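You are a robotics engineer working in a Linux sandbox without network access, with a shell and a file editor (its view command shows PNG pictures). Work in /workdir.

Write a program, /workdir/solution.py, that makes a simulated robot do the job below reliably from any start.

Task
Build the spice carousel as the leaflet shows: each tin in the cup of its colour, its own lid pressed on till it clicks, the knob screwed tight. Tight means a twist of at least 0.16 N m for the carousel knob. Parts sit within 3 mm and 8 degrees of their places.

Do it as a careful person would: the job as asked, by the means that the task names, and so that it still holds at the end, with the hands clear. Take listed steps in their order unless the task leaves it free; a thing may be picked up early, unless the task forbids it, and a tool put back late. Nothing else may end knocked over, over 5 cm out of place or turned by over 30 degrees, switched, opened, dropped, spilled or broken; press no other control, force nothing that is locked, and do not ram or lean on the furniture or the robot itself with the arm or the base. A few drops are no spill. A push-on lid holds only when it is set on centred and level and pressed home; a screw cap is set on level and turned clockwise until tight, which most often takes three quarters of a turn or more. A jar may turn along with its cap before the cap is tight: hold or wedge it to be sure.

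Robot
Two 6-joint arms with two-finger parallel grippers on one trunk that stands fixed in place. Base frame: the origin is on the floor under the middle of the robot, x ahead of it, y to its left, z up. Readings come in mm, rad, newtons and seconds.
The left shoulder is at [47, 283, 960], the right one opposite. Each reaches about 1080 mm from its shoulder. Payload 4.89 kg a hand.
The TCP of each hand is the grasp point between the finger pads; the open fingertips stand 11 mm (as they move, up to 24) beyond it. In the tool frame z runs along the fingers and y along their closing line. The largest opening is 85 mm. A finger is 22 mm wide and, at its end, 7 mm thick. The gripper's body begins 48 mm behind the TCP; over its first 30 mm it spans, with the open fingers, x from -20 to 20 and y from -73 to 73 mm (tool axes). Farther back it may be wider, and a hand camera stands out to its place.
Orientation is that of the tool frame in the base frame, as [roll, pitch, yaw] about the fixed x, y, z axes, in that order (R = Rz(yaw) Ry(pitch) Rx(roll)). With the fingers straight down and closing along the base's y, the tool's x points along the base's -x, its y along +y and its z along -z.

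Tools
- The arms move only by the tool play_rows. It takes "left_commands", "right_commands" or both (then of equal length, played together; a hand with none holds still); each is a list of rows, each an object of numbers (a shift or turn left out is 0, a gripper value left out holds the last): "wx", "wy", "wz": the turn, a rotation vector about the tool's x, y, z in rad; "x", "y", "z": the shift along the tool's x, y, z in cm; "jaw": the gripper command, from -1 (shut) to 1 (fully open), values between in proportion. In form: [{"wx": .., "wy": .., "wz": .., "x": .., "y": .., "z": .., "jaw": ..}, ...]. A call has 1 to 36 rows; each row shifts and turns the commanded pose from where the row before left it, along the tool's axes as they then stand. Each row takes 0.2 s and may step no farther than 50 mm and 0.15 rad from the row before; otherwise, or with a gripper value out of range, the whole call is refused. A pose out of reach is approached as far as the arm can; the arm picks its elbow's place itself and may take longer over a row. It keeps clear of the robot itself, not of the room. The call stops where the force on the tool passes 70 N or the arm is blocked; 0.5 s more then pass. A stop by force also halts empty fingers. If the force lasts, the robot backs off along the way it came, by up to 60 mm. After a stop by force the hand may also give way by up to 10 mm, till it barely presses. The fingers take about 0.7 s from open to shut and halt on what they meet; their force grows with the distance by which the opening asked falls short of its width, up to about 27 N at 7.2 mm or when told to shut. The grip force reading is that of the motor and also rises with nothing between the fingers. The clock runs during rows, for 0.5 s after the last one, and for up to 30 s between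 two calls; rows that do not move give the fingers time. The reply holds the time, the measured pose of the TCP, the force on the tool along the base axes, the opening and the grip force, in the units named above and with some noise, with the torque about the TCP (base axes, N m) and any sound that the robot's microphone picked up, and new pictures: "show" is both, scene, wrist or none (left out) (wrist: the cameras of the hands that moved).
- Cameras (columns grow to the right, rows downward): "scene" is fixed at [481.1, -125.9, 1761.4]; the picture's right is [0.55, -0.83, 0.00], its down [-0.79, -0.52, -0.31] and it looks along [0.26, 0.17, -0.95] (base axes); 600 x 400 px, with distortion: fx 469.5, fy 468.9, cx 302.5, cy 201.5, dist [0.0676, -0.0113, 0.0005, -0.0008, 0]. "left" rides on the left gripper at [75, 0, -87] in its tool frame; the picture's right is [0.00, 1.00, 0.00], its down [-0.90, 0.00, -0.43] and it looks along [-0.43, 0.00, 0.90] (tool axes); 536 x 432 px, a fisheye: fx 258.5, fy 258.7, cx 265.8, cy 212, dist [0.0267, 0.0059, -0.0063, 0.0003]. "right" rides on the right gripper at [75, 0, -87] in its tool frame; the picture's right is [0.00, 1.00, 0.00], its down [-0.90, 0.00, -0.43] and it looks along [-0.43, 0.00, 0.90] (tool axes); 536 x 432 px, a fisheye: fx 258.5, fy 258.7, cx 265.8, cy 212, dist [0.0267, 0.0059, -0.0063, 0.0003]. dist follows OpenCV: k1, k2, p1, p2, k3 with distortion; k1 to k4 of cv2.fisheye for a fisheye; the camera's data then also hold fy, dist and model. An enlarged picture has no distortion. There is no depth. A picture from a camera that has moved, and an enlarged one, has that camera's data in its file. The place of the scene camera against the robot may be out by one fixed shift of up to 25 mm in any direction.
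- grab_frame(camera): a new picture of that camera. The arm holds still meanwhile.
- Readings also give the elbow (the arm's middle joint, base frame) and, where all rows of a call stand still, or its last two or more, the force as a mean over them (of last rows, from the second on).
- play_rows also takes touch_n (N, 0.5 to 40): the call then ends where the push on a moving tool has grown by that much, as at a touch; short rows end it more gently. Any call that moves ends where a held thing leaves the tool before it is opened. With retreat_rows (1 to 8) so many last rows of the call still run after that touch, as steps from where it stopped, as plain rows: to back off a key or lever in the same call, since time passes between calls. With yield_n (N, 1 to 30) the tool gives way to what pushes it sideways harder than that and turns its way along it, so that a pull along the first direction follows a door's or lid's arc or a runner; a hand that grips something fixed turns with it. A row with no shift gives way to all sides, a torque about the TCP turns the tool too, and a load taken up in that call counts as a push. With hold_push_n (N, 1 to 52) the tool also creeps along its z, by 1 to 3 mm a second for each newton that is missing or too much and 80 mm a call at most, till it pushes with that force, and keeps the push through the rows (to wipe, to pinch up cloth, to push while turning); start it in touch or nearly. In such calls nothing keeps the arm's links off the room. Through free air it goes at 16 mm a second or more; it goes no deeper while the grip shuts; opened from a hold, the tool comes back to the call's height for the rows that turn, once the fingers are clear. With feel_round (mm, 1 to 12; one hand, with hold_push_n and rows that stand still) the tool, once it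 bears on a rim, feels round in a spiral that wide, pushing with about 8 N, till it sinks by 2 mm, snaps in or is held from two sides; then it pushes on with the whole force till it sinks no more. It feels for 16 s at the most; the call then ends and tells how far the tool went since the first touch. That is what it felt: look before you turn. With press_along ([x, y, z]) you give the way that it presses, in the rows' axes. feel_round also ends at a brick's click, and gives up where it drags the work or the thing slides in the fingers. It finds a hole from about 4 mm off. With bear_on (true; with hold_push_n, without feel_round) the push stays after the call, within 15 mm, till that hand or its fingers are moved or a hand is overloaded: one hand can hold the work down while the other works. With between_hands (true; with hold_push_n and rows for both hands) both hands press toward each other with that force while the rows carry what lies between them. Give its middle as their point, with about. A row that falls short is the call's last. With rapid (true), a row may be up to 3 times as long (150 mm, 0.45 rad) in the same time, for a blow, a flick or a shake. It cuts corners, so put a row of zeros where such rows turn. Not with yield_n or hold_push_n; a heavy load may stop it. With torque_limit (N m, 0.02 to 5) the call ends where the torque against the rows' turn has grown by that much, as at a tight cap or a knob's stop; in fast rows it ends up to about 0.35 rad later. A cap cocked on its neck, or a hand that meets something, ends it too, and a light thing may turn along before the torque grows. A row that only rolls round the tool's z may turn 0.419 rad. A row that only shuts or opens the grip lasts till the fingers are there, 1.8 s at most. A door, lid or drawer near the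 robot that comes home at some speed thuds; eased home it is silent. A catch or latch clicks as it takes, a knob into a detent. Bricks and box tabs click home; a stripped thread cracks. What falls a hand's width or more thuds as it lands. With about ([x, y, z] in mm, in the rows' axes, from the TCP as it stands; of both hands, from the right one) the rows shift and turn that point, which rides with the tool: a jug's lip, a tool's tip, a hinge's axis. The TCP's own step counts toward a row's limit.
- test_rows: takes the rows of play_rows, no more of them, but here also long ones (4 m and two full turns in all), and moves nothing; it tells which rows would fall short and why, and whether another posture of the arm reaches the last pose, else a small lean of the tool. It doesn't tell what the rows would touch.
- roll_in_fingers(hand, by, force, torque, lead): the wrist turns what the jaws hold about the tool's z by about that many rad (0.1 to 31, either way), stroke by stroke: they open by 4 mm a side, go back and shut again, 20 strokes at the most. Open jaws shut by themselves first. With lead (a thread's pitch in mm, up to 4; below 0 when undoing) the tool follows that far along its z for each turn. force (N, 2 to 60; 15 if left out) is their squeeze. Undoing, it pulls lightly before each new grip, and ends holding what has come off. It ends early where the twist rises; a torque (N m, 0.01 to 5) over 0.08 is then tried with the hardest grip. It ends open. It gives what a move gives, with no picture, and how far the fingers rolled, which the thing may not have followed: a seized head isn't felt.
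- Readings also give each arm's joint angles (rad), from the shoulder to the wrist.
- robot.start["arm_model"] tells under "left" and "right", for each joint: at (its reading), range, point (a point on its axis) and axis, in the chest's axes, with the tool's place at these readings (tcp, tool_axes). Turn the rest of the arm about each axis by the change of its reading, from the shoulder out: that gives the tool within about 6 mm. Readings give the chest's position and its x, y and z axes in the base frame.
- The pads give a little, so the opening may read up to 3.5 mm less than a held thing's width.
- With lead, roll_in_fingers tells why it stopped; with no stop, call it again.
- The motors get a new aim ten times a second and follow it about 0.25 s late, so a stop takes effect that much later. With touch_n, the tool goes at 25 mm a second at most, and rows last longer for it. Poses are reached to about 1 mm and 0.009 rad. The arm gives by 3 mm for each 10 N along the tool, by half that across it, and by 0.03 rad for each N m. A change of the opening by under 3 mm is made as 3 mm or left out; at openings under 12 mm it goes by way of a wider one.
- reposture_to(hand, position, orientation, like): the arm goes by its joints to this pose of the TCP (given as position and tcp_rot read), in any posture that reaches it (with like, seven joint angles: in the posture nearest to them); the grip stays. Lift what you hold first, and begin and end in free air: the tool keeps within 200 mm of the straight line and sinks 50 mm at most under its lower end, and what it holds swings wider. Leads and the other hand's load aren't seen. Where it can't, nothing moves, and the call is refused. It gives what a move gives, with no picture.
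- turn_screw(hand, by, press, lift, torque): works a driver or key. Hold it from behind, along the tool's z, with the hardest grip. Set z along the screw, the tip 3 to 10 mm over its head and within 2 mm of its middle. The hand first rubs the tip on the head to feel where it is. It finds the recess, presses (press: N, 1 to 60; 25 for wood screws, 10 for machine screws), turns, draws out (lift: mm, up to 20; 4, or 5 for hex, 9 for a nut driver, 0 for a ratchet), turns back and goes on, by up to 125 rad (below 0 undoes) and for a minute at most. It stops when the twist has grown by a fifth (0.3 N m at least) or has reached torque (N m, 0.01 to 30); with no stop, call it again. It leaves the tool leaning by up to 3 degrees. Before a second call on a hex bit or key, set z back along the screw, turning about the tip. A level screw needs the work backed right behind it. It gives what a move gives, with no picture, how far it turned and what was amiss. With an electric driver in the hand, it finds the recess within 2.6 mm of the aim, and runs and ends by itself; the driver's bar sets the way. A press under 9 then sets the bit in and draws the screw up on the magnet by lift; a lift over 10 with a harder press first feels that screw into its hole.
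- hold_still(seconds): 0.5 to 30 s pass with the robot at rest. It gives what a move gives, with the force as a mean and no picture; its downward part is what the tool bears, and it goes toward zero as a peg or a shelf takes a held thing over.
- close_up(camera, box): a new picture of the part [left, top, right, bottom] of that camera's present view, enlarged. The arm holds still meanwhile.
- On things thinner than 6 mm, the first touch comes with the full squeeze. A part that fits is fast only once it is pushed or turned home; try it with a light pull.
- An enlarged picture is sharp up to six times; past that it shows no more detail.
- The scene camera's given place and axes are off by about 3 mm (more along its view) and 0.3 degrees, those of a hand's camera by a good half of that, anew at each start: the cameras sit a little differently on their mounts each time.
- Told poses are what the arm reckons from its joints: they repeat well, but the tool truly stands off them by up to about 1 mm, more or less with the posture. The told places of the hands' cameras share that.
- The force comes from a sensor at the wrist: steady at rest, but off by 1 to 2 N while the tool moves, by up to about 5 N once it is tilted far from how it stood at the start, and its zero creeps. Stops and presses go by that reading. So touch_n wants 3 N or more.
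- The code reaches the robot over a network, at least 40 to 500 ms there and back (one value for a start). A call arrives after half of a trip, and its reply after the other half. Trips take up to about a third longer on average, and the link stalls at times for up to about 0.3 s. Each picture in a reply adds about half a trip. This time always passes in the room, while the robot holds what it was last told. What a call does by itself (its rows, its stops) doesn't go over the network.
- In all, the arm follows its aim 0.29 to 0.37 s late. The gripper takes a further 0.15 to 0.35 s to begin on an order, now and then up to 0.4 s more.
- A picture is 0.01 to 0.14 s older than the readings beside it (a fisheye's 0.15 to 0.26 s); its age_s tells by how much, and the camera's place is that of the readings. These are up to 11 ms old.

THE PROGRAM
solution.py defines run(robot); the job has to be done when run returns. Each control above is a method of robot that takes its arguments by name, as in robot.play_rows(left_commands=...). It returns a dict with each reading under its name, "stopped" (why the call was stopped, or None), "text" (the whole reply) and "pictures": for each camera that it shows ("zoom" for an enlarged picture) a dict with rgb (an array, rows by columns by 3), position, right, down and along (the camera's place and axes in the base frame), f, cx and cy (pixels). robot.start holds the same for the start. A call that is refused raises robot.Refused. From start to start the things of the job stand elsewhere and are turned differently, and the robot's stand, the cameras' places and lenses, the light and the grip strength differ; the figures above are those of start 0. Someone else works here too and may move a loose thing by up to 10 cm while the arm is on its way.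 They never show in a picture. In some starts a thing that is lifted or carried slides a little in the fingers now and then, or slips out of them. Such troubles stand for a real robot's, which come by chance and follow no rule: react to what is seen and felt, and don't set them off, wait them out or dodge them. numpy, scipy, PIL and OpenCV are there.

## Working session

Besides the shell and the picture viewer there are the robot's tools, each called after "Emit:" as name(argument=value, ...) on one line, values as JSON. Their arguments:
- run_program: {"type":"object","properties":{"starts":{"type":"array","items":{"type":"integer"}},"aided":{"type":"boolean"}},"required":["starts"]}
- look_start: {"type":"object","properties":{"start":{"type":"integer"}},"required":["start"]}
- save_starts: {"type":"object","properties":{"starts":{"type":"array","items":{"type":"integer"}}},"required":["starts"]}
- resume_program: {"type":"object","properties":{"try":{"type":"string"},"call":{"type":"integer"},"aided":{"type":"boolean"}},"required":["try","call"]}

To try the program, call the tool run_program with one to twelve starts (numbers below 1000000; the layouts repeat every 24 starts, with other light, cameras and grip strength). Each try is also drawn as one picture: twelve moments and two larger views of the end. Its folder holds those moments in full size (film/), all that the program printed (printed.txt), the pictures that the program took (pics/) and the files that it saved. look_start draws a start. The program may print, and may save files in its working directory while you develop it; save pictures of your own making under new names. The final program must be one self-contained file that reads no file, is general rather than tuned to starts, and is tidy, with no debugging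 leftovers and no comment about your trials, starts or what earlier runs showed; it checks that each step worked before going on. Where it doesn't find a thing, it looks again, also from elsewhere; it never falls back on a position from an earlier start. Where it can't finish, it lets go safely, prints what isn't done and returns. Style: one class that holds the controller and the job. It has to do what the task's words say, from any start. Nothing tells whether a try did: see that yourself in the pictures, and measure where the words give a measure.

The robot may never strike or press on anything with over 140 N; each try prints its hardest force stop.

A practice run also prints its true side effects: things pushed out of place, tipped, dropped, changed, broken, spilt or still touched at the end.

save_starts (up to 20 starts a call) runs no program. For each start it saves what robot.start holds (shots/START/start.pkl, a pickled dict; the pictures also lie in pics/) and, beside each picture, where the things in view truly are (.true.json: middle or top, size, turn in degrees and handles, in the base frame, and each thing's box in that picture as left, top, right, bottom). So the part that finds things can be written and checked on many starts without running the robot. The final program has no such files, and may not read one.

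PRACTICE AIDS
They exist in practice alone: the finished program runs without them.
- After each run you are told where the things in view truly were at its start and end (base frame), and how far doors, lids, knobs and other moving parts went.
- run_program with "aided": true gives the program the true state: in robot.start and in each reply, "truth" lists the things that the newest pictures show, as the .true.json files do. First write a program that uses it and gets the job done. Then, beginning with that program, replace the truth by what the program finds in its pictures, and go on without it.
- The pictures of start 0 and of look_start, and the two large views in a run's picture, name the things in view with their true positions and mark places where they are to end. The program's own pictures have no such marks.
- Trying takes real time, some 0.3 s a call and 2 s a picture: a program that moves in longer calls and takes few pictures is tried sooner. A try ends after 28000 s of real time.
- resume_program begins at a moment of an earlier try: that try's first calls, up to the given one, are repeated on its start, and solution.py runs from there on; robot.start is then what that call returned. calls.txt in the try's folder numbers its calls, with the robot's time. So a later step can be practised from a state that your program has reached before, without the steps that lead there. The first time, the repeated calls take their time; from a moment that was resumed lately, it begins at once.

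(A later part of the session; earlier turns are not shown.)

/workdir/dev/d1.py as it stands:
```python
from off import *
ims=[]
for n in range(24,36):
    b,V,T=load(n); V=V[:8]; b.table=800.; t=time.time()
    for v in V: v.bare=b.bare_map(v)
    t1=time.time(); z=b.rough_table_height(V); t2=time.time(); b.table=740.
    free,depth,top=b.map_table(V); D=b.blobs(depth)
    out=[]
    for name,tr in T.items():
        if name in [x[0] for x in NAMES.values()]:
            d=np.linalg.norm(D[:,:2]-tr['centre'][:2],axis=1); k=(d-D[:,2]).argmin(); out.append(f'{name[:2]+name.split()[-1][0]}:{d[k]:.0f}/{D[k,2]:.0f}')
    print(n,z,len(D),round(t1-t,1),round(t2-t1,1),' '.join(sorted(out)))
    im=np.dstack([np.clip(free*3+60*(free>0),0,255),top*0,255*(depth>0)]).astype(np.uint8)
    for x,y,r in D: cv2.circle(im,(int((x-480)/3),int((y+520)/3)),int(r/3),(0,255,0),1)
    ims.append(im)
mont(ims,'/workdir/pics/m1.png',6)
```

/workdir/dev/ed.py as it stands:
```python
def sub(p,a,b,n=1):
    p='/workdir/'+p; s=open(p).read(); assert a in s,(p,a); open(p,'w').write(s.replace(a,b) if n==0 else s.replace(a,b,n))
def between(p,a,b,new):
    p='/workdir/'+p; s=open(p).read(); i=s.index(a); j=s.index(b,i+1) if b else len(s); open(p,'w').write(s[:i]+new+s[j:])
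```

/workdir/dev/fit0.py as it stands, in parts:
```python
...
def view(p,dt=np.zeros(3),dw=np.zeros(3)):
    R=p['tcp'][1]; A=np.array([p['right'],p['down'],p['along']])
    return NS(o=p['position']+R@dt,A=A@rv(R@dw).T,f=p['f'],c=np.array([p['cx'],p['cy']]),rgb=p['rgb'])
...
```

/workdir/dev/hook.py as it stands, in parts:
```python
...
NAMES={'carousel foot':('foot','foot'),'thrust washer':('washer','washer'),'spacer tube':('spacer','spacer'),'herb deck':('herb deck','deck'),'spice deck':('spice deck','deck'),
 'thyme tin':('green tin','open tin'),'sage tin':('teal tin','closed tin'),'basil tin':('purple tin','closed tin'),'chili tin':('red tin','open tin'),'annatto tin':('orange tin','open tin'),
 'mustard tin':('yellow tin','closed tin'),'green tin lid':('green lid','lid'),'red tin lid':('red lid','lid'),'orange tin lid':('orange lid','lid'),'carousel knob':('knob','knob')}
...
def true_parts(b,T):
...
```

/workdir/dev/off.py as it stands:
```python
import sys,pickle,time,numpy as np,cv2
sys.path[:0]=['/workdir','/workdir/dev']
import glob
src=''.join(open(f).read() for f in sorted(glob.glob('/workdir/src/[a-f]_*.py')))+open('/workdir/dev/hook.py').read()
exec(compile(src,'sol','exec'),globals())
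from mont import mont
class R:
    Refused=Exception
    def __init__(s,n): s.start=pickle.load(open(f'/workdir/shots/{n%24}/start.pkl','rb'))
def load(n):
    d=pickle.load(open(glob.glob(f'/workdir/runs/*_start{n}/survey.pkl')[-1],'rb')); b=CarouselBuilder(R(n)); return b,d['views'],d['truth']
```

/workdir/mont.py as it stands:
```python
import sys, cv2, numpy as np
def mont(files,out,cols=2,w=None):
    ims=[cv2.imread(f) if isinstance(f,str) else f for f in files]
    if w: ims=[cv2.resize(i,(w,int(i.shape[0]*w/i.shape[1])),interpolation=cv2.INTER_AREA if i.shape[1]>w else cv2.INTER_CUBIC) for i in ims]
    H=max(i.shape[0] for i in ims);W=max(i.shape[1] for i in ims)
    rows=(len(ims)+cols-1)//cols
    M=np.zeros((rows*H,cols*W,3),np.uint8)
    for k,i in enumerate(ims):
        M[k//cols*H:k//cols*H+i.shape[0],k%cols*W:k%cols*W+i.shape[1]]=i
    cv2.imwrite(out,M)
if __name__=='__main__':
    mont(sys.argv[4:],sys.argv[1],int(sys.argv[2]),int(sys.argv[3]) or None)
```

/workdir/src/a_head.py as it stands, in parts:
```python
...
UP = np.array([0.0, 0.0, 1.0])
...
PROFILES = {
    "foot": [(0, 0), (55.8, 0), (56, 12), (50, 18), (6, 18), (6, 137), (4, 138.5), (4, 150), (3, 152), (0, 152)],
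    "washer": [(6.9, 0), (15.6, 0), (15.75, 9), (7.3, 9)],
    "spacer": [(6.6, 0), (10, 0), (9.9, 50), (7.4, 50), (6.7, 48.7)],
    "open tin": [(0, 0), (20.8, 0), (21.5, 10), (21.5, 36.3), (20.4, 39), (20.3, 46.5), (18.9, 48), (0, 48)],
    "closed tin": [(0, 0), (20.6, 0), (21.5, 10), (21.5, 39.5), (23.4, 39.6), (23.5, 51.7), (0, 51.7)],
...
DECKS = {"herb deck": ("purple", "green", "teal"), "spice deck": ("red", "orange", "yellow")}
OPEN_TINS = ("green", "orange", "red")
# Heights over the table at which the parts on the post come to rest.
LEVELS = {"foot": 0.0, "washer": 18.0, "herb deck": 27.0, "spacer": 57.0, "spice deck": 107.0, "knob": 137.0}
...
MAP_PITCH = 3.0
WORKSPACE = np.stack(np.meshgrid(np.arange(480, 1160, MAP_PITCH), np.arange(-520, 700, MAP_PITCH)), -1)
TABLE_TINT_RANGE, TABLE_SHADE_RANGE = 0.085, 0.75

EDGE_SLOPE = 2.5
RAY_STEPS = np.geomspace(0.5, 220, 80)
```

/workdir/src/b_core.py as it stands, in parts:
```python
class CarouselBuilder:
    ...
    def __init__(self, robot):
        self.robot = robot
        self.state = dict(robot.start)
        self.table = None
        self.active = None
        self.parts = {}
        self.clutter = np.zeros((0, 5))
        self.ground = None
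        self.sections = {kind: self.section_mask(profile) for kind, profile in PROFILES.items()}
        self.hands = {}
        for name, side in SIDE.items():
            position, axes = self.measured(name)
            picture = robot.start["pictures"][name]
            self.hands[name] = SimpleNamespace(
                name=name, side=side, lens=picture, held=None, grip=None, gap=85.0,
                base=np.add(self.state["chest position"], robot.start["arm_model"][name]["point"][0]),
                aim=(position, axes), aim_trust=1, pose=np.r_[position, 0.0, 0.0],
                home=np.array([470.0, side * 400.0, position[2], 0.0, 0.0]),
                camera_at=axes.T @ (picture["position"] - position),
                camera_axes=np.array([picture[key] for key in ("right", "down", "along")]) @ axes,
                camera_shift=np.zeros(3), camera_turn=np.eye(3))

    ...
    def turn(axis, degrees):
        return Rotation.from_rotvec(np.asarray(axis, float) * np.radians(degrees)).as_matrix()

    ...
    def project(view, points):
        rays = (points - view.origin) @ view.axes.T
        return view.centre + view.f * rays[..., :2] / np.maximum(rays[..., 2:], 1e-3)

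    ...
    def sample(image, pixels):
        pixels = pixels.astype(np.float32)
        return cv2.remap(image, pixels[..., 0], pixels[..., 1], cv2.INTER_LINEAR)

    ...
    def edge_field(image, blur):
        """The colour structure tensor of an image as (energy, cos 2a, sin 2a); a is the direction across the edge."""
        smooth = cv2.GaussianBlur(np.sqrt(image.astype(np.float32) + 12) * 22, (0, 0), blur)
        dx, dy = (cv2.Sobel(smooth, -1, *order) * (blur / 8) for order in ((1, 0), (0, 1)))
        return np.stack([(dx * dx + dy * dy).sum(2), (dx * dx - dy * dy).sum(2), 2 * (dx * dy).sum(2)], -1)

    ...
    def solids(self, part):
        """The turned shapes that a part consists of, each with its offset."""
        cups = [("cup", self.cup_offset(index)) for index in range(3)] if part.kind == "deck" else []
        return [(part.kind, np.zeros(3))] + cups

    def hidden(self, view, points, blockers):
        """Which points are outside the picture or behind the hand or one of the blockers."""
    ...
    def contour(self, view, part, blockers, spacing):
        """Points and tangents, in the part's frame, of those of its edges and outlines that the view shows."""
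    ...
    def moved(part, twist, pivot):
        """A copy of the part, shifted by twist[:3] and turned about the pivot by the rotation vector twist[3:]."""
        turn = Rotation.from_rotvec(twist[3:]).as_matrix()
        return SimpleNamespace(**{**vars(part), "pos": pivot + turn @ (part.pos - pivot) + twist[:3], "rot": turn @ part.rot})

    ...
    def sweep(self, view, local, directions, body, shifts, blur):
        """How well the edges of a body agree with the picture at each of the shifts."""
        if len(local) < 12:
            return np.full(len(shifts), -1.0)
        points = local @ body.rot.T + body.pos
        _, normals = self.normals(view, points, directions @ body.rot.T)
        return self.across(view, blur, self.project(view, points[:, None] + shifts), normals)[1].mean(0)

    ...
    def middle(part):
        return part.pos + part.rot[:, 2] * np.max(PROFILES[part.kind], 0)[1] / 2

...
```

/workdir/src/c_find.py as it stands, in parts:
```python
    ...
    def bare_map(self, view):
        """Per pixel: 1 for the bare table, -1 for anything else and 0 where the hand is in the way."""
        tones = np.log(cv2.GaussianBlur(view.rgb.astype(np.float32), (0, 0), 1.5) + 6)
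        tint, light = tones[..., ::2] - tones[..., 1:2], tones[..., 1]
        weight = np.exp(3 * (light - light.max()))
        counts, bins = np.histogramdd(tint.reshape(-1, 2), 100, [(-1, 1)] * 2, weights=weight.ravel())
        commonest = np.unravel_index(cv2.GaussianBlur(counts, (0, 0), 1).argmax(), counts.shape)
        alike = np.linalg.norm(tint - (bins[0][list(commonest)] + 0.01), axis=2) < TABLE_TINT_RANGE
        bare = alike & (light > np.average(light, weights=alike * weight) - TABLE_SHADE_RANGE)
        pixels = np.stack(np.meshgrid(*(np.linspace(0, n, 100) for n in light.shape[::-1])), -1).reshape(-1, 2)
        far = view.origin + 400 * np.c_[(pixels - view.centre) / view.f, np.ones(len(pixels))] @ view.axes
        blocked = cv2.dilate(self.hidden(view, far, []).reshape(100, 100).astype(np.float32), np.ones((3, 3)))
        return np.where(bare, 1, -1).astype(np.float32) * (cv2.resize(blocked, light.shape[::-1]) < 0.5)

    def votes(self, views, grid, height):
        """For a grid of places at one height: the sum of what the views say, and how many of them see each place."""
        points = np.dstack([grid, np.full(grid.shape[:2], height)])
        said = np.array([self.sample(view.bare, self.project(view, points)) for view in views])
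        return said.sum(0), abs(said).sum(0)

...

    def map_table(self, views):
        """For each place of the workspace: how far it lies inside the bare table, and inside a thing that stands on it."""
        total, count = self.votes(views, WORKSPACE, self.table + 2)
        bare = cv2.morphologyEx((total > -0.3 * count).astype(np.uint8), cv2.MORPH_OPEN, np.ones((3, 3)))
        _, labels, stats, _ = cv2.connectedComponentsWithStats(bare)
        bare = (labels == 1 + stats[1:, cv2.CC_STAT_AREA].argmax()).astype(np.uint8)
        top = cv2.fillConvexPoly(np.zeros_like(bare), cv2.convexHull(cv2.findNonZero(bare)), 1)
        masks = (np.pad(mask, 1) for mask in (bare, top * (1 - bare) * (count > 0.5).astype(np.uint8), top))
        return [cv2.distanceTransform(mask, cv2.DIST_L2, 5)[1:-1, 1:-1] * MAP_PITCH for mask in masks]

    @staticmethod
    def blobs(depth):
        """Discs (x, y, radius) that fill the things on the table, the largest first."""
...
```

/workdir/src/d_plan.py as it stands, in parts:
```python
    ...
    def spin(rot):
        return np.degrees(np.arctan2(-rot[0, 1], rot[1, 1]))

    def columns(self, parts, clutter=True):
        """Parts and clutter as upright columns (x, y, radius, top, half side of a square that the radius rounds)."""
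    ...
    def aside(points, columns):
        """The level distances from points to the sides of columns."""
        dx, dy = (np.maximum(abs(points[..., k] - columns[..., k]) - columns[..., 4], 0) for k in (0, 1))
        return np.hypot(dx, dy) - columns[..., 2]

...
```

View /workdir/pics/m1.png

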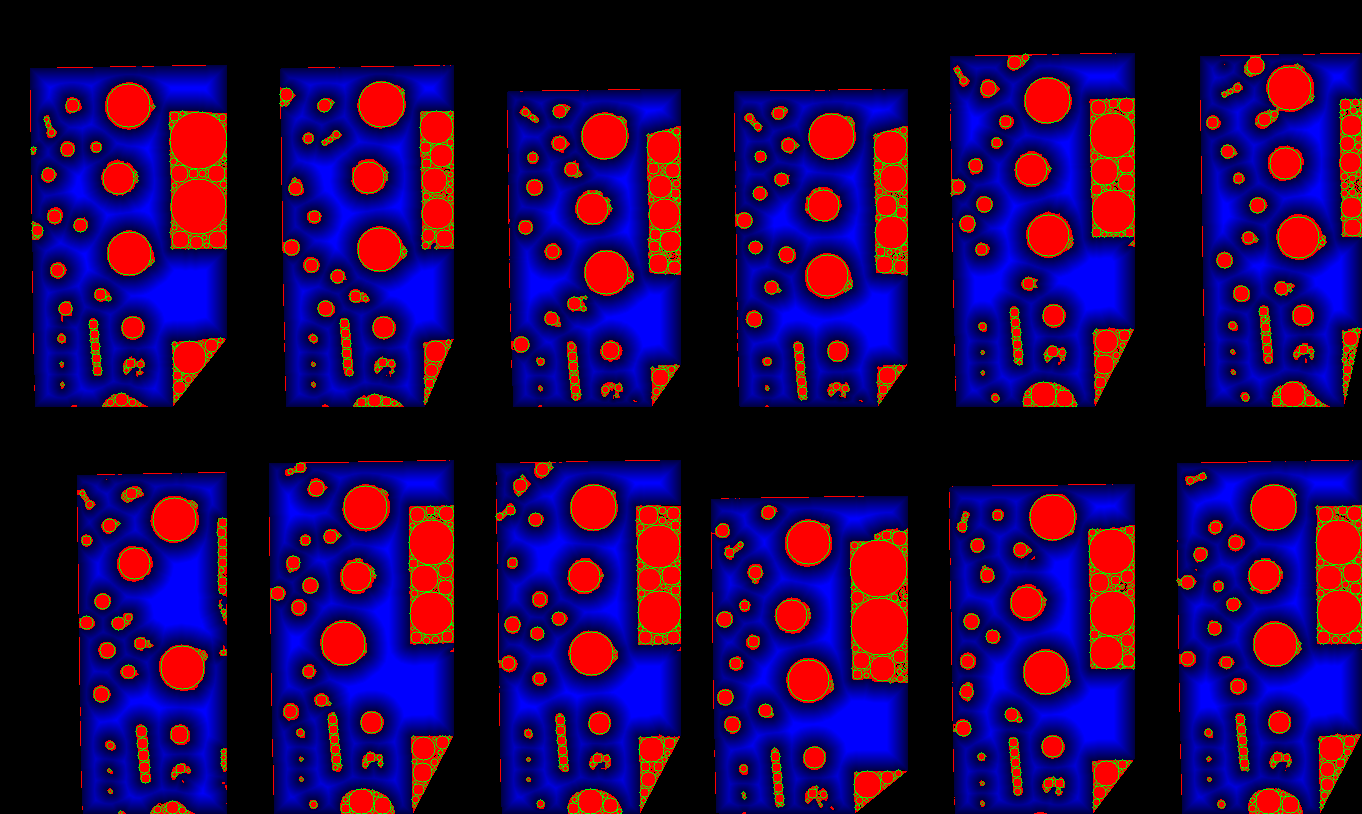

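```bash
cd /workdir && python3 - <<'E'
import sys; sys.path.insert(0,'/workdir/dev')
from ed import *
sub('src/c_find.py','''- TABLE_SHADE_RANGE)
''','''- TABLE_SHADE_RANGE)
        bare &= self.edge_field(view.rgb, 1.0)[..., 0] < (4 * EDGE_SLOPE) ** 2
''',1)
sub('src/c_find.py','''        total, count = self.votes(views, WORKSPACE, self.table + 2)
        bare = cv2.morphologyEx((total > -0.3 * count).astype(np.uint8), cv2.MORPH_OPEN, np.ones((3, 3)))
''','''        totals, counts = np.swapaxes([self.votes(views, WORKSPACE, self.table + height) for height in (3, 15, 30, 48)], 0, 1)
        bare = (totals[0] > -0.3 * counts[0]) & ~((totals < -0.7 * counts) & (counts > 1.5) & (counts[0] > 0.5)).any(0)
        bare = cv2.morphologyEx(bare.astype(np.uint8), cv2.MORPH_OPEN, np.ones((3, 3)))
''',1)
sub('src/c_find.py','(count > 0.5).astype','(counts[0] > 0.5).astype',1)
E
cd dev && python3 d1.py
```

```text
24 745.0 141 0.6 0.4 fof:1/59 grl:3/25 grt:1/26 hed:1/71 knk:14/19 orl:9/16 ort:2/24 put:6/26 rel:3/26 ret:5/24 spd:1/72 sps:8/12 tet:7/27 waw:2/18 yet:2/26
25 745.0 139 0.5 0.4 fof:2/60 grl:2/26 grt:4/28 hed:2/71 knk:15/17 orl:4/26 ort:1/26 put:1/26 rel:1/26 ret:2/25 spd:0/72 sps:6/11 tet:1/25 waw:1/18 yet:11/21
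26 745.0 125 0.4 0.4 fof:2/59 grl:1/26 grt:2/26 hed:1/71 knk:16/18 orl:3/26 ort:5/28 put:4/27 rel:4/26 ret:3/24 spd:1/72 sps:4/12 tet:1/26 waw:2/17 yet:4/28
27 745.0 126 0.4 0.4 fof:4/59 grl:3/24 grt:3/25 hed:1/71 knk:18/19 orl:1/28 ort:1/25 put:3/27 rel:2/26 ret:3/24 spd:2/72 sps:9/12 tet:2/24 waw:1/19 yet:4/27
28 745.0 151 0.4 0.4 fof:3/58 grl:9/21 grt:2/24 hed:1/72 knk:17/19 orl:1/26 ort:4/26 put:4/26 rel:1/26 ret:7/24 spd:2/72 sps:3/12 tet:3/25 waw:1/19 yet:7/26
29 745.0 167 0.4 0.3 fof:4/58 grl:2/28 grt:2/26 hed:1/71 knk:14/15 orl:2/26 ort:1/28 put:4/26 rel:1/26 ret:5/24 spd:3/72 sps:6/13 tet:21/28 waw:1/19 yet:4/28
30 745.0 135 0.4 0.3 fof:2/59 grl:3/26 grt:1/26 hed:2/71 knk:17/19 orl:1/26 ort:1/26 put:4/28 rel:1/27 ret:3/23 spd:1/72 sps:12/17 tet:4/28 waw:1/19 yet:6/28
31 745.0 150 0.5 0.5 fof:4/59 grl:5/25 grt:1/26 hed:1/72 knk:7/18 orl:1/26 ort:1/24 put:7/27 rel:3/26 ret:4/24 spd:1/71 sps:5/12 tet:9/28 waw:3/19 yet:9/26
32 745.0 141 0.5 0.5 fof:2/58 grl:1/26 grt:0/24 hed:1/72 knk:19/20 orl:1/27 ort:3/25 put:4/26 rel:1/26 ret:4/25 spd:2/72 sps:6/12 tet:2/26 waw:2/19 yet:4/26
33 745.0 134 0.5 0.5 fof:2/57 grl:1/26 grt:4/24 hed:3/71 knk:16/20 orl:3/25 ort:4/24 put:2/26 rel:2/26 ret:3/24 spd:1/72 sps:0/10 tet:1/24 waw:2/19 yet:5/26
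34 740.0 133 0.6 0.5 fof:3/58 grl:1/26 grt:4/26 hed:1/72 knk:16/19 orl:3/25 ort:3/24 put:5/27 rel:2/25 ret:3/25 spd:1/72 sps:4/13 tet:1/24 waw:1/19 yet:5/28
35 745.0 146 0.5 0.5 fof:3/58 grl:3/26 grt:5/24 hed:4/71 knk:18/21 orl:2/25 ort:3/25 put:4/25 rel:1/26 ret:4/26 spd:1/71 sps:6/12 tet:8/26 waw:3/18 yet:6/28
```

View /workdir/pics/m1.png

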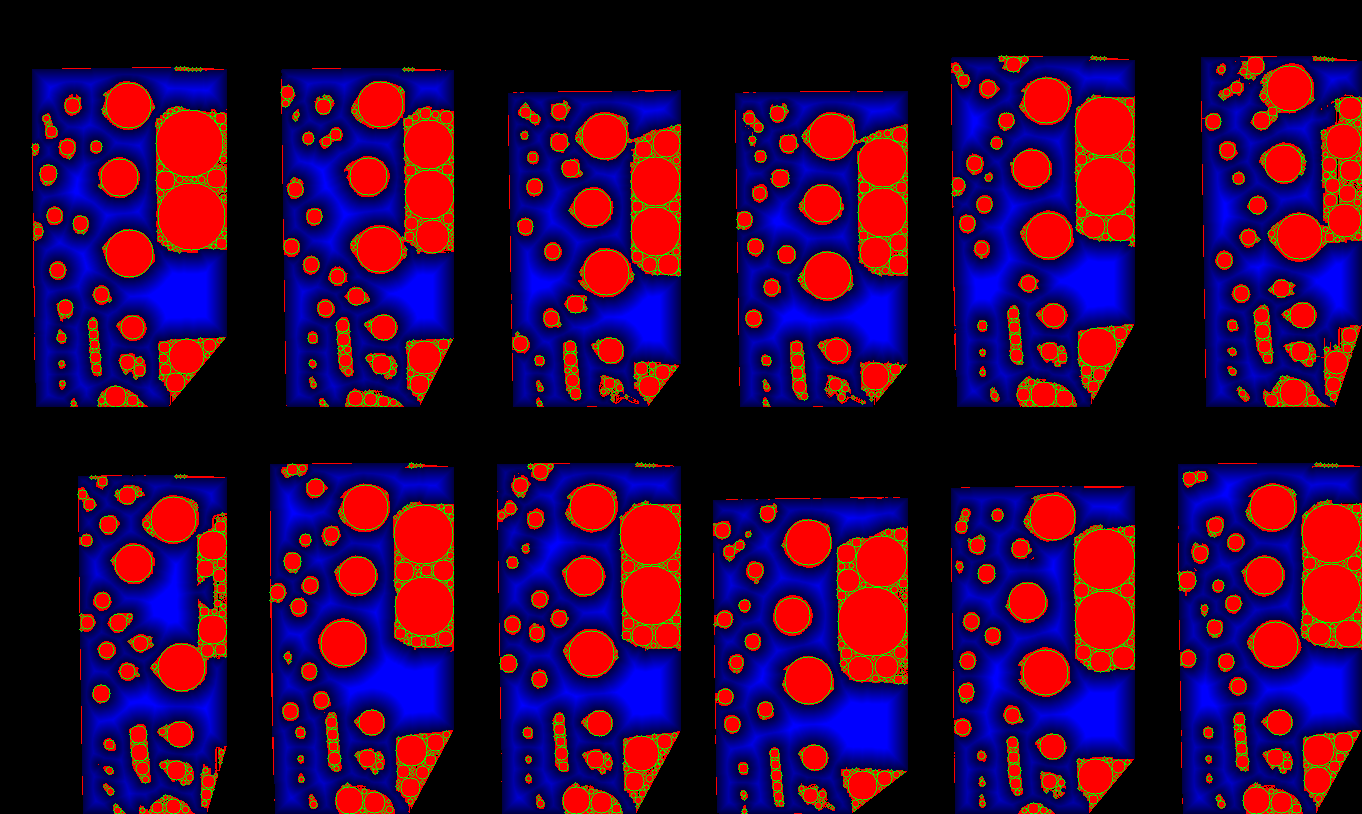

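```bash
cd /workdir && cat >> src/c_find.py <<'E'

    def shades(self, views, part, solid=0):
        """Hue, saturation and lightness against the table at the points that the views show of one of a part's shapes."""
        kind, offset = self.solids(part)[solid]
        profile = np.array(PROFILES[kind], float)
        ring = np.exp(2j * np.pi * np.arange(14) / 14)
        points = np.concatenate([np.c_[r * ring.real, r * ring.imag, z + 0 * ring.real]
                                 for ends in zip(profile, np.roll(profile, -1, 0)) if np.any([end[0] for end in ends])
                                 for r, z in np.linspace(*ends, int(np.linalg.norm(ends[1] - ends[0]) / 4) + 2)[1:-1]])
        points = (points + offset) @ part.rot.T + part.pos
        colours = [self.sample(view.rgb, self.project(view, points)[None])[0][~self.hidden(view, points, [part])]
                   / np.percentile(view.rgb[::8, ::8], 90) for view in views]
        return cv2.cvtColor(np.vstack([np.ones(3), *colours]).astype(np.float32)[None], cv2.COLOR_RGB2HSV)[0]
E
cat > dev/d2.py <<'E'
from off import *
import collections
S=collections.defaultdict(list)
for n in range(24,36):
    b,V,T=load(n); true_parts(b,{k:t for k,t in T.items() if k in [x[0] for x in NAMES.values()]})
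    for p in b.parts.values():
        W=sorted(V[:8],key=lambda v:np.linalg.norm(v.origin-p.pos))[:3]
        for k in range(len(b.solids(p))):
            s=b.shades(W,p,k); S[p.name+(' '+DECKS[p.name][k-1] if k else '')].append(s)
for k,L in sorted(S.items()):
    rows=[]
    for s in L:
        m=s[:,1]>0.42; h=(s[m,0]+40)%360-40
        rows.append([np.median(h) if m.any() else np.nan,*(np.percentile(h,[15,85]) if m.any() else [np.nan]*2),m.mean(),np.median(s[:,1]),np.median(s[:,2]),len(s)])
    r=np.array(rows); lo,hi=np.nanmin(r,0),np.nanmax(r,0)
    print(f'{k:20s} hue {lo[0]:.0f}..{hi[0]:.0f} (p15 {lo[1]:.0f} p85 {hi[2]:.0f}) satfrac {lo[3]:.2f}..{hi[3]:.2f} sat {lo[4]:.2f}..{hi[4]:.2f} val {lo[5]:.2f}..{hi[5]:.2f} n {lo[6]:.0f}')
E
cd dev && python3 d2.py 2>&1 | grep -v Warn
```

```text
foot                 hue 32..40 (p15 32 p85 40) satfrac 0.00..0.00 sat 0.12..0.25 val 0.55..0.66 n 1203
green lid            hue 94..105 (p15 88 p85 106) satfrac 0.35..0.94 sat 0.39..0.51 val 0.56..0.79 n 72
green tin            hue 96..103 (p15 68 p85 105) satfrac 0.28..0.68 sat 0.32..0.56 val 0.64..0.71 n 309
herb deck            hue 34..38 (p15 32 p85 179) satfrac 0.91..0.96 sat 0.51..0.56 val 0.56..0.66 n 566
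herb deck green      hue 98..107 (p15 92 p85 109) satfrac 0.84..1.00 sat 0.49..0.57 val 0.50..0.57 n 394
herb deck purple     hue 270..284 (p15 269 p85 288) satfrac 0.56..0.90 sat 0.43..0.51 val 0.47..0.59 n 403
herb deck teal       hue 170..179 (p15 169 p85 181) satfrac 0.87..0.93 sat 0.54..0.69 val 0.51..0.60 n 364
knob                 hue 24..40 (p15 21 p85 42) satfrac 0.00..0.09 sat 0.15..0.30 val 0.28..0.35 n 167
orange lid           hue 21..25 (p15 20 p85 26) satfrac 0.94..1.00 sat 0.58..0.73 val 0.74..1.15 n 71
orange tin           hue 23..29 (p15 21 p85 29) satfrac 0.66..0.87 sat 0.56..0.81 val 0.70..1.00 n 222
purple tin           hue 272..319 (p15 268 p85 319) satfrac 0.00..0.35 sat 0.29..0.40 val 0.50..0.69 n 78
red lid              hue 2..6 (p15 1 p85 12) satfrac 0.91..0.99 sat 0.50..0.70 val 0.73..0.98 n 97
red tin              hue 3..9 (p15 2 p85 20) satfrac 0.50..0.82 sat 0.42..0.67 val 0.72..0.86 n 225
spacer               hue 28..41 (p15 27 p85 42) satfrac 0.00..0.21 sat 0.21..0.37 val 0.52..0.73 n 175
spice deck           hue 22..25 (p15 11 p85 39) satfrac 0.76..0.96 sat 0.57..0.65 val 0.45..0.51 n 542
spice deck orange    hue 23..25 (p15 21 p85 26) satfrac 1.00..1.00 sat 0.79..0.86 val 0.89..0.95 n 344
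spice deck red       hue 3..5 (p15 2 p85 6) satfrac 1.00..1.00 sat 0.67..0.78 val 0.69..0.77 n 406
spice deck yellow    hue 41..45 (p15 39 p85 46) satfrac 1.00..1.00 sat 0.70..0.84 val 0.80..0.97 n 377
teal tin             hue 168..179 (p15 163 p85 181) satfrac 0.31..0.67 sat 0.28..0.58 val 0.54..0.75 n 246
washer               hue 37..42 (p15 34 p85 59) satfrac 0.42..0.99 sat 0.36..0.80 val 0.66..1.10 n 113
yellow tin           hue 41..45 (p15 38 p85 48) satfrac 0.77..0.99 sat 0.61..0.74 val 0.79..1.13 n 248
```

```bash
cd /workdir && python3 - <<'E'
import sys; sys.path.insert(0,'/workdir/dev')
from ed import *
s=open('src/c_find.py').read()
i=s.index('    def map_table'); j=s.index('    @staticmethod\n    def blobs'); k=s.index('    def shades')
new_map='''    def map_table(self, views, heights):
        """For each place of the workspace: how far it lies inside the bare table, inside a thing on it, and inside its edge."""
        totals, counts = np.swapaxes([self.votes(views, WORKSPACE, self.table + height) for height in heights], 0, 1)
        seen = counts[0] > 0.5
        bare = (totals[0] > -0.3 * counts[0]) & ~((totals < -0.7 * counts) & (counts > 1.5)).any(0) & seen
        _, labels, stats, _ = cv2.connectedComponentsWithStats(cv2.morphologyEx(np.uint8(bare), cv2.MORPH_OPEN, np.ones((3, 3))))
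        bare = labels == 1 + stats[1:, cv2.CC_STAT_AREA].argmax()
        top = cv2.fillConvexPoly(np.zeros(bare.shape, np.uint8), cv2.convexHull(cv2.findNonZero(np.uint8(bare))), 1) > 0
        return [cv2.distanceTransform(np.pad(np.uint8(mask), 1), cv2.DIST_L2, 5)[1:-1, 1:-1] * MAP_PITCH
                for mask in (bare, top & seen & ~bare, top)]

'''
tail='''    def likeness(self, views, part, colour, solid=0):
        """The share of a colour among the coloured points that the views show of one of a part's shapes."""
        kind, offset = self.solids(part)[solid]
        profile = np.array(PROFILES[kind], float)
        ring = np.exp(2j * np.pi * np.arange(14) / 14)
        points = np.concatenate([np.c_[r * ring.real, r * ring.imag, z + 0 * ring.real]
                                 for ends in zip(profile, np.roll(profile, -1, 0))
                                 for r, z in np.linspace(*ends, int(np.linalg.norm(ends[1] - ends[0]) / 4) + 2)[1:-1]])
        points = (points + offset) @ part.rot.T + part.pos
        colours = [self.sample(view.rgb, self.project(view, points)[None])[0][~self.hidden(view, points, [part])] for view in views]
        hue, saturation, _ = cv2.cvtColor(np.float32([np.vstack([self.white, *colours]) / self.white]), cv2.COLOR_RGB2HSV)[0].T
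        if colour is None: return hue,saturation
        nearest = abs((hue[:, None] - list(HUES.values()) + 180) % 360 - 180).argmin(1)
        weight = np.clip(saturation - 0.2, 0, 0.25)
        return weight[nearest == list(HUES).index(colour)].sum() / (weight.sum() + 0.02 * len(weight))
'''
open('src/c_find.py','w').write(s[:i]+new_map+s[j:k]+tail)
sub('src/c_find.py','''        alike = np.linalg.norm(tint - (bins[0][list(commonest)] + 0.01), axis=2) < TABLE_TINT_RANGE
''','''        view.tint = bins[0][list(commonest)] + 0.01
        alike = np.linalg.norm(tint - view.tint, axis=2) < TABLE_TINT_RANGE
''',1)
E
cat > dev/d2.py <<'E'
from off import *
import collections
S=collections.defaultdict(list)
for n in range(24,36):
    b,V,T=load(n); true_parts(b,{k:t for k,t in T.items() if k in [x[0] for x in NAMES.values()]})
    for v in V[:8]: b.bare_map(v)
    print(n,' '.join('%.2f,%.2f'%tuple(v.tint) for v in V[:8]))
    b.white=np.exp(np.insert(np.median([v.tint for v in V[:8]],0),1,0))
    for p in b.parts.values():
        W=sorted(V[:8],key=lambda v:np.linalg.norm(v.origin-p.pos))[:3]
        for k in range(len(b.solids(p))):
            S[p.name+(' '+DECKS[p.name][k-1] if k else '')].append(np.array(b.likeness(W,p,None,k)).T)
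for k,L in sorted(S.items()):
    rows=[]
    for s in L:
        m=s[:,1]>0.3; h=(s[m,0]+40)%360-40
        rows.append([np.median(h) if m.any() else np.nan,*(np.percentile(h,[15,85]) if m.any() else [np.nan]*2),m.mean(),np.median(s[:,1])])
    r=np.array(rows); lo,hi=np.nanmin(r,0),np.nanmax(r,0)
    print(f'{k:20s} hue {lo[0]:.0f}..{hi[0]:.0f} (p15 {lo[1]:.0f} p85 {hi[2]:.0f}) satfrac {lo[3]:.2f}..{hi[3]:.2f} sat {lo[4]:.2f}..{hi[4]:.2f}')
E
cd dev && python3 d2.py 2>&1 | grep -v "Warn\|nanm"
```

```text
24 0.09,-0.23 0.09,-0.23 0.09,-0.23 0.09,-0.23 0.09,-0.23 0.09,-0.23 0.09,-0.23 0.09,-0.23
25 0.09,-0.19 0.07,-0.19 0.09,-0.19 0.09,-0.19 0.09,-0.19 0.09,-0.19 0.09,-0.19 0.09,-0.19
26 0.11,-0.23 0.11,-0.23 0.09,-0.23 0.13,-0.23 0.13,-0.23 0.13,-0.23 0.13,-0.23 0.13,-0.23
27 0.09,-0.17 0.09,-0.17 0.09,-0.17 0.11,-0.19 0.11,-0.19 0.11,-0.19 0.11,-0.19 0.11,-0.19
28 0.13,-0.21 0.13,-0.21 0.13,-0.21 0.11,-0.21 0.11,-0.21 0.11,-0.21 0.11,-0.21 0.11,-0.21
29 0.05,-0.17 0.05,-0.15 0.05,-0.17 0.11,-0.17 0.11,-0.17 0.11,-0.17 0.11,-0.17 0.11,-0.17
30 0.07,-0.19 0.07,-0.19 0.07,-0.19 0.07,-0.19 0.07,-0.21 0.07,-0.21 0.07,-0.19 0.07,-0.19
31 0.13,-0.21 0.13,-0.21 0.11,-0.21 0.15,-0.23 0.13,-0.23 0.13,-0.23 0.13,-0.23 0.13,-0.23
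32 0.11,-0.21 0.11,-0.21 0.11,-0.21 0.13,-0.25 0.13,-0.25 0.13,-0.25 0.13,-0.25 0.13,-0.25
33 0.11,-0.27 0.11,-0.27 0.11,-0.25 0.15,-0.27 0.15,-0.27 0.13,-0.27 0.15,-0.27 0.15,-0.27
34 0.13,-0.19 0.13,-0.19 0.13,-0.19 0.11,-0.21 0.11,-0.21 0.11,-0.21 0.11,-0.21 0.11,-0.21
35 0.07,-0.19 0.07,-0.19 0.09,-0.21 0.13,-0.25 0.13,-0.25 0.13,-0.25 0.13,-0.25 0.13,-0.25
foot                 hue 222..222 (p15 38 p85 222) satfrac 0.00..0.00 sat 0.08..0.15
green lid            hue 120..136 (p15 117 p85 148) satfrac 0.51..0.97 sat 0.30..0.43
green tin            hue 113..129 (p15 96 p85 134) satfrac 0.41..0.66 sat 0.24..0.47
herb deck            hue 37..45 (p15 34 p85 196) satfrac 0.70..0.89 sat 0.36..0.40
herb deck green      hue 119..127 (p15 107 p85 137) satfrac 0.96..1.00 sat 0.40..0.49
herb deck purple     hue 255..260 (p15 253 p85 263) satfrac 0.95..0.98 sat 0.56..0.60
herb deck teal       hue 191..195 (p15 189 p85 196) satfrac 0.91..0.99 sat 0.64..0.75
knob                 hue 19..221 (p15 11 p85 224) satfrac 0.00..0.06 sat 0.06..0.13
orange lid           hue 15..25 (p15 15 p85 27) satfrac 0.91..1.00 sat 0.39..0.63
orange tin           hue 21..30 (p15 15 p85 31) satfrac 0.52..0.83 sat 0.34..0.73
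purple tin           hue 250..261 (p15 246 p85 269) satfrac 0.70..0.90 sat 0.39..0.53
red lid              hue -19..-3 (p15 -20 p85 2) satfrac 0.89..0.98 sat 0.36..0.59
red tin              hue -3..1 (p15 -14 p85 12) satfrac 0.46..0.74 sat 0.25..0.56
spacer               hue 34..222 (p15 10 p85 222) satfrac 0.00..0.02 sat 0.04..0.10
spice deck           hue 18..24 (p15 -3 p85 48) satfrac 0.57..0.90 sat 0.39..0.55
spice deck orange    hue 24..26 (p15 22 p85 27) satfrac 1.00..1.00 sat 0.70..0.81
spice deck red       hue -4..-0 (p15 -8 p85 3) satfrac 1.00..1.00 sat 0.58..0.68
spice deck yellow    hue 47..50 (p15 45 p85 50) satfrac 0.99..1.00 sat 0.58..0.79
teal tin             hue 192..197 (p15 182 p85 203) satfrac 0.71..0.85 sat 0.43..0.66
washer               hue 43..49 (p15 39 p85 78) satfrac 0.35..0.98 sat 0.24..0.70
yellow tin           hue 47..52 (p15 44 p85 56) satfrac 0.62..0.97 sat 0.48..0.66
```

```bash
cd /workdir && python3 - <<'E'
import sys; sys.path.insert(0,'/workdir/dev')
from ed import *
sub('src/c_find.py','        if colour is None: return hue,saturation\n','',1)
sub('src/a_head.py','OPEN_TINS =','''HUES = {"red": -6, "orange": 22, "yellow": 49, "green": 122, "teal": 194, "purple": 257}
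OPEN_TINS =''',1)
E
cat >> src/c_find.py <<'E'

    def match(self, views, part, shifts, blur):
        """A copy of the part at the shift where its edges agree best with all the views together, with a score."""
        total, count = np.zeros(len(shifts)), 0
        for view in views:
            local, directions = self.contour(view, part, [], 4.0)
            if len(local) >= 12:
                total += len(local) * self.sweep(view, local, directions, part, shifts, blur)
                count += len(local)
        found = self.moved(part, np.r_[shifts[total.argmax()], 0, 0, 0], part.pos)
        found.score = total.max() / (count + 20)
        return found

    @staticmethod
    def lattice(reach, pitch, height=0.0):
        """Shifts of up to reach on the level, and of up to height up and down."""
        level, up = (pitch * np.arange(-np.floor(size / pitch), np.floor(size / pitch) + 1) for size in (reach, height))
        return np.stack(np.meshgrid(level, level, up), -1).reshape(-1, 3)

    def posed(self, part, rot, place):
        """A copy of the part that rests on the table in an attitude, with its middle over a place."""
        radii, heights = np.transpose(PROFILES[part.kind])
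        lowest = (heights * rot[2, 2] - radii * np.hypot(*rot[:2, 2])).min()
        pos = np.r_[place - rot[:2, 2] * heights.max() / 2, self.table - lowest]
        return SimpleNamespace(**{**vars(part), "pos": pos, "rot": rot})

    def attitudes(self, part, fallen):
        """The ways in which a part may stand on the table, or else those in which it may have fallen over."""
        spins = [self.turn(UP, spin) for spin in (range(0, 120, 12) if part.kind == "deck" else [0])]
        if not fallen:
            return spins
        lying = [self.turn(UP, heading) @ self.turn([0, 1, 0], LYING_TILTS[part.kind])
                 for heading in range(0, 360, 15) if part.kind in LYING_TILTS]
        return lying

    def colour_match(self, views, part):
        """How well the colours at a part's pose are its own; a deck is turned so that its cups' colours are right."""
        if part.kind == "deck":
            shares = np.array([[self.likeness(views, part, colour, 1 + cup) for cup in range(3)] for colour in DECKS[part.name]])
            sums = [np.trace(np.roll(shares, -turn, 1)) / 3 for turn in range(3)]
            part.rot = part.rot @ self.turn(UP, 120 * np.argmax(sums))
            return max(sums)
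        return self.likeness(views, part, part.colour) if part.colour else 1.0

    def candidates(self, views, seed, parts, fallen):
        """The poses at which each of some parts of one kind fits best near a seed."""
        point = np.r_[seed[:2], self.table + 20]
        views = sorted((view for view in views if not self.hidden(view, point[None], [])[0]),
                       key=lambda view: np.linalg.norm(view.origin - point))[:4]
        trials = [self.match(views, self.posed(parts[0], rot, seed[:2]), self.lattice(24, 3), 2.0)
                  for rot in self.attitudes(parts[0], fallen)]
        found = max(trials, key=lambda trial: trial.score, default=None)
        if found is None or found.score < 0.2:
            return []
        turns = [-7, -3.5, 0, 3.5, 7] if len(trials) > 1 else [0]
        trials = [self.moved(found, np.r_[0, 0, 0, UP * np.radians(turn)], self.middle(found)) for turn in turns]
        found = max((self.match(views, trial, self.lattice(3, 1), 1.0) for trial in trials), key=lambda trial: trial.score)
        copies = [SimpleNamespace(**{**vars(part), "pos": found.pos, "rot": found.rot}) for part in parts]
        for copy in copies:
            copy.score = found.score * min(1.0, self.colour_match(views, copy) / 0.5)
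        return copies

    def covered(self, discs, parts):
        """Which discs have their middles on one of the parts."""
        return self.aside(discs[:, None], self.columns(parts, False)).min(1, initial=np.inf) < 5

    def recognise(self, views, seeds, wanted):
        """Finds the wanted parts among the seeds, those that stand first. Returns the poses by name."""
        found = {}
        for fallen in (False, True):
            options = []
            for seed in seeds[~self.covered(seeds, found.values())]:
                for kind, (least, most) in BLOB_RADII.items():
                    parts = [part for part in wanted if part.kind == kind and part.name not in found]
                    if parts and least <= seed[2] <= most:
                        options += self.candidates(views, seed, parts, fallen)
            self.options=getattr(self,'options',[])+options
            for option in sorted(options, key=lambda option: -option.score):
                if option.score > FOUND_SCORE and option.name not in found and not self.covered(self.middle(option)[None], found.values())[0]:
                    found[option.name] = option
        return found
E
python3 - <<'E'
import sys; sys.path.insert(0,'/workdir/dev')
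from ed import *
sub('src/a_head.py','EDGE_SLOPE = 2.5','''# The sizes at which each kind shows on the map of the table, and the edge score from which a part counts as found.
BLOB_RADII = {"foot": (45, 70), "deck": (55, 90), "washer": (10, 26), "spacer": (7, 22), "knob": (11, 28),
              "lid": (12, 38), "open tin": (12, 38), "closed tin": (12, 38)}
FOUND_SCORE = 0.4
# How far the axis of a lying part is from the vertical.
LYING_TILTS = {"knob": 84.0, "spacer": 90.0, "open tin": 90.0, "closed tin": 87.0}

EDGE_SLOPE = 2.5''',1)
sub('src/b_core.py','''        self.parts = {}
''','''        kinds = {"foot": "foot", "washer": "washer", "spacer": "spacer", "knob": "knob", **dict.fromkeys(DECKS, "deck"),
                 **{f"{colour} tin": "open tin" if colour in OPEN_TINS else "closed tin" for colour in HUES},
                 **{f"{colour} lid": "lid" for colour in OPEN_TINS}}
        self.kit = {name: SimpleNamespace(name=name, kind=kind, colour=name.split()[0] if name.split()[0] in HUES else None,
                                          pos=None, rot=np.eye(3), seated=False) for name, kind in kinds.items()}
        self.parts = {}
        self.white = np.ones(3)
''',1)
E
cat > dev/d3.py <<'E'
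from off import *
from multiprocessing import Pool
def one(a):
    n,sl=a
    cv2.setNumThreads(1)
    b,V,T=load(n); V=V[sl*8:sl*8+8]; t=time.time()
    true_parts(b,{k:t for k,t in T.items() if k in [x[0] for x in NAMES.values()]}); TP=b.parts; b.parts={}
    for v in V: v.bare=b.bare_map(v)
    b.white=np.exp(np.insert(np.median([v.tint for v in V],0),1,0))
    seeds=b.blobs(b.map_table(V,(3,15,30,48))[1]); F=b.recognise(V,seeds,list(b.kit.values()))
    out=[];res={}
    for name,p in TP.items():
        f=F.get(name); wrong=max([o.score for o in b.options if o.name==name and (np.linalg.norm(b.middle(o)-b.middle(p))>8 or o.rot[:,2]@p.rot[:,2]<0.9)],default=0)
        if f is None: out.append(f'{name} MISSING'); res[name]=(0,wrong,0); continue
        e=np.linalg.norm(b.middle(f)-b.middle(p)); a=(b.spin(f.rot)-b.spin(p.rot)+180)%360-180
        res[name]=(f.score,wrong,e)
        if e>3.5 or abs(a)>5: out.append(f'{name} e={e:.1f} a={a:.0f} sc={f.score:.2f}')
    return f'{n}/{sl} {time.time()-t:.0f}s '+'; '.join(out),res
if __name__=='__main__':
    R=Pool(4).map(one,[(n,s) for n in range(24,36) for s in (0,1)])
    for r in R: print(r[0])
    for k in R[0][1]:
        a=np.array([r[1][k] for r in R]); print(f'{k:12s} right min {a[:,0].min():.2f} med {np.median(a[:,0]):.2f}  wrong max {a[:,1].max():.2f} med {np.median(a[:,1]):.2f} margin {(a[:,0]-a[:,1]).min():.2f} err {a[:,2].max():.1f}')
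E
cd dev && nproc && OMP_NUM_THREADS=1 OPENBLAS_NUM_THREADS=1 python3 d3.py
```

```text
2
24/0 33s 
24/1 32s 
25/0 31s 
25/1 35s 
26/0 29s 
26/1 32s 
27/0 26s 
27/1 33s 
28/0 37s 
28/1 35s 
29/0 38s green lid e=3.6 a=0 sc=0.86
29/1 35s 
30/0 35s 
30/1 20s knob e=437.9 a=-58 sc=0.41
31/0 34s 
31/1 23s foot e=679.0 a=0 sc=0.45; knob e=981.8 a=17 sc=0.41
32/0 28s 
32/1 22s foot e=684.0 a=0 sc=0.46; knob e=859.4 a=40 sc=0.41
33/0 17s knob e=634.6 a=-141 sc=0.50
33/1 31s 
34/0 24s 
34/1 22s 
35/0 28s 
35/1 14s foot e=681.0 a=0 sc=0.47; knob e=956.0 a=-165 sc=0.42
foot         right min 0.41 med 0.46  wrong max 0.47 med 0.22 margin 0.00 err 684.0
washer       right min 0.80 med 0.83  wrong max 0.65 med 0.57 margin 0.17 err 2.2
spacer       right min 0.70 med 0.74  wrong max 0.58 med 0.50 margin 0.16 err 2.2
herb deck    right min 0.83 med 0.86  wrong max 0.06 med 0.02 margin 0.79 err 3.0
green tin    right min 0.76 med 0.82  wrong max 0.57 med 0.36 margin 0.28 err 2.2
teal tin     right min 0.74 med 0.81  wrong max 0.46 med 0.27 margin 0.29 err 2.2
purple tin   right min 0.77 med 0.80  wrong max 0.19 med 0.02 margin 0.59 err 2.2
spice deck   right min 0.84 med 0.87  wrong max 0.19 med 0.03 margin 0.68 err 3.2
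red tin      right min 0.74 med 0.79  wrong max 0.53 med 0.39 margin 0.26 err 2.2
orange tin   right min 0.77 med 0.81  wrong max 0.47 med 0.37 margin 0.29 err 2.2
yellow tin   right min 0.75 med 0.82  wrong max 0.40 med 0.32 margin 0.41 err 2.2
green lid    right min 0.77 med 0.86  wrong max 0.67 med 0.62 margin 0.11 err 3.6
red lid      right min 0.77 med 0.86  wrong max 0.68 med 0.59 margin 0.17 err 3.0
orange lid   right min 0.77 med 0.85  wrong max 0.67 med 0.59 margin 0.15 err 3.2
knob         right min 0.41 med 0.54  wrong max 0.52 med 0.44 margin -0.04 err 981.8
```

```bash
cd /workdir && python3 - <<'E'
import sys; sys.path.insert(0,'/workdir/dev')
from ed import *
between('src/c_find.py','        colours = [self.sample(view.rgb','\n    def match','''        colours = [self.sample(view.rgb, self.project(view, points)[None])[0][~self.hidden(view, points, [part])]
                   / self.white / np.percentile(view.rgb[::8, ::8, 1], 90) for view in views]
        hue, saturation, light = cv2.cvtColor(np.float32([np.vstack([np.ones(3), *colours])]), cv2.COLOR_RGB2HSV)[0].T
        if colour in ("grey", "black"):
            return np.mean((saturation < 0.25) & (light < (0.45 if colour == "black" else 2)))
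        nearest = abs((hue[:, None] - list(HUES.values()) + 180) % 360 - 180).argmin(1)
        weight = np.clip(saturation - 0.2, 0, 0.25)
        return weight[nearest == list(HUES).index(colour)].sum() / (weight.sum() + 0.02 * len(weight))
''')
s=open('src/c_find.py').read(); print(s[s.index('        colours = ['):][:1100])
sub('src/c_find.py','        return self.likeness(views, part, part.colour) if part.colour else 1.0','        return self.likeness(views, part, part.colour)',1)
between('src/b_core.py','        kinds = {"foot"','        self.parts = {}','''        self.kit = {name: SimpleNamespace(name=name, kind=kind, colour=colour, pos=None, rot=np.eye(3), seated=False)
                    for name, (kind, colour) in KIT.items()}
''')
sub('src/a_head.py','# Heights over the table at which','''# The kind and the colour of each part.
KIT = {"foot": ("foot", "grey"), "washer": ("washer", "yellow"), "spacer": ("spacer", "grey"), "knob": ("knob", "black"),
       **{name: ("deck", None) for name in DECKS},
       **{f"{colour} tin": ("open tin" if colour in OPEN_TINS else "closed tin", colour) for colour in HUES},
       **{f"{colour} lid": ("lid", colour) for colour in OPEN_TINS}}
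# Heights over the table at which''',1)
between('src/c_find.py','        found = {}\n        for fallen','        return found\n@@' if 0 else '            for seed in seeds[~','''        found, options = {}, []
        for fallen, least_score in ((False, SURE_SCORE), (True, FOUND_SCORE)):
''')
sub('src/c_find.py','option.score > FOUND_SCORE','option.score > least_score',1)
sub('src/c_find.py',"self.options=getattr(self,'options',[])+options","self.options=options",1)
sub('src/c_find.py',"self.lattice(3, 1), 1.0) for","self.lattice(3, 1), 2.0 if found.kind=='foot' else 1.0) for",1)
sub('src/a_head.py','FOUND_SCORE = 0.4','SURE_SCORE, FOUND_SCORE = 0.68, 0.4',1)
E
grep -n "self.parts = {}" -B3 -A2 src/b_core.py; tail -16 src/c_find.py; cd dev; OMP_NUM_THREADS=1 OPENBLAS_NUM_THREADS=1 python3 d3.py
```

```text
        colours = [self.sample(view.rgb, self.project(view, points)[None])[0][~self.hidden(view, points, [part])]
                   / self.white / np.percentile(view.rgb[::8, ::8, 1], 90) for view in views]
        hue, saturation, light = cv2.cvtColor(np.float32([np.vstack([np.ones(3), *colours])]), cv2.COLOR_RGB2HSV)[0].T
        if colour in ("grey", "black"):
            return np.mean((saturation < 0.25) & (light < (0.45 if colour == "black" else 2)))
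        nearest = abs((hue[:, None] - list(HUES.values()) + 180) % 360 - 180).argmin(1)
        weight = np.clip(saturation - 0.2, 0, 0.25)
        return weight[nearest == list(HUES).index(colour)].sum() / (weight.sum() + 0.02 * len(weight))

    def match(self, views, part, shifts, blur):
        """A copy of the part at the shift where its edges agree best with all the views together, with a score."""
        total, count = np.zeros(len(shifts)), 0
        for view in views:
            local, directions = self.contour(view, part, [], 4.0)
            if len(local) >= 12:
                total += len(local) * self.sweep(view, l
10-        self.active = None
11-        self.kit = {name: SimpleNamespace(name=name, kind=kind, colour=colour, pos=None, rot=np.eye(3), seated=False)
12-                    for name, (kind, colour) in KIT.items()}
13:        self.parts = {}
14-        self.white = np.ones(3)
15-        self.clutter = np.zeros((0, 5))
        return self.aside(discs[:, None], self.columns(parts, False)).min(1, initial=np.inf) < 5

    def recognise(self, views, seeds, wanted):
        """Finds the wanted parts among the seeds, those that stand first. Returns the poses by name."""
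        found, options = {}, []
        for fallen, least_score in ((False, SURE_SCORE), (True, FOUND_SCORE)):
            for seed in seeds[~self.covered(seeds, found.values())]:
                for kind, (least, most) in BLOB_RADII.items():
                    parts = [part for part in wanted if part.kind == kind and part.name not in found]
                    if parts and least <= seed[2] <= most:
                        options += self.candidates(views, seed, parts, fallen)
            self.options=options
            for option in sorted(options, key=lambda option: -option.score):
                if option.score > least_score and option.name not in found and not self.covered(self.middle(option)[None], found.values())[0]:
                    found[option.name] = option
        return found
24/0 31s 
24/1 30s 
25/0 32s 
25/1 34s 
26/0 28s 
26/1 29s 
27/0 27s 
27/1 30s 
28/0 36s 
28/1 37s 
29/0 39s green lid e=3.6 a=0 sc=0.86
29/1 36s 
30/0 30s 
30/1 30s 
31/0 32s 
31/1 39s 
32/0 34s 
32/1 34s 
33/0 33s 
33/1 30s 
34/0 29s 
34/1 30s 
35/0 31s 
35/1 26s foot e=4.1 a=0 sc=0.52
foot         right min 0.44 med 0.50  wrong max 0.35 med 0.26 margin 0.16 err 4.1
washer       right min 0.80 med 0.83  wrong max 0.65 med 0.57 margin 0.17 err 2.2
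spacer       right min 0.70 med 0.74  wrong max 0.58 med 0.50 margin 0.16 err 2.2
herb deck    right min 0.83 med 0.86  wrong max 0.06 med 0.02 margin 0.79 err 3.0
green tin    right min 0.76 med 0.82  wrong max 0.57 med 0.36 margin 0.28 err 2.2
teal tin     right min 0.74 med 0.81  wrong max 0.46 med 0.27 margin 0.29 err 2.2
purple tin   right min 0.77 med 0.80  wrong max 0.19 med 0.02 margin 0.59 err 2.2
spice deck   right min 0.84 med 0.87  wrong max 0.19 med 0.03 margin 0.68 err 3.2
red tin      right min 0.74 med 0.79  wrong max 0.53 med 0.39 margin 0.26 err 2.2
orange tin   right min 0.77 med 0.81  wrong max 0.47 med 0.37 margin 0.29 err 2.2
yellow tin   right min 0.75 med 0.82  wrong max 0.40 med 0.32 margin 0.41 err 2.2
green lid    right min 0.77 med 0.86  wrong max 0.67 med 0.62 margin 0.11 err 3.6
red lid      right min 0.77 med 0.86  wrong max 0.68 med 0.59 margin 0.17 err 3.0
orange lid   right min 0.77 med 0.85  wrong max 0.67 med 0.59 margin 0.15 err 3.2
knob         right min 0.43 med 0.54  wrong max 0.36 med 0.23 margin 0.17 err 2.3
```

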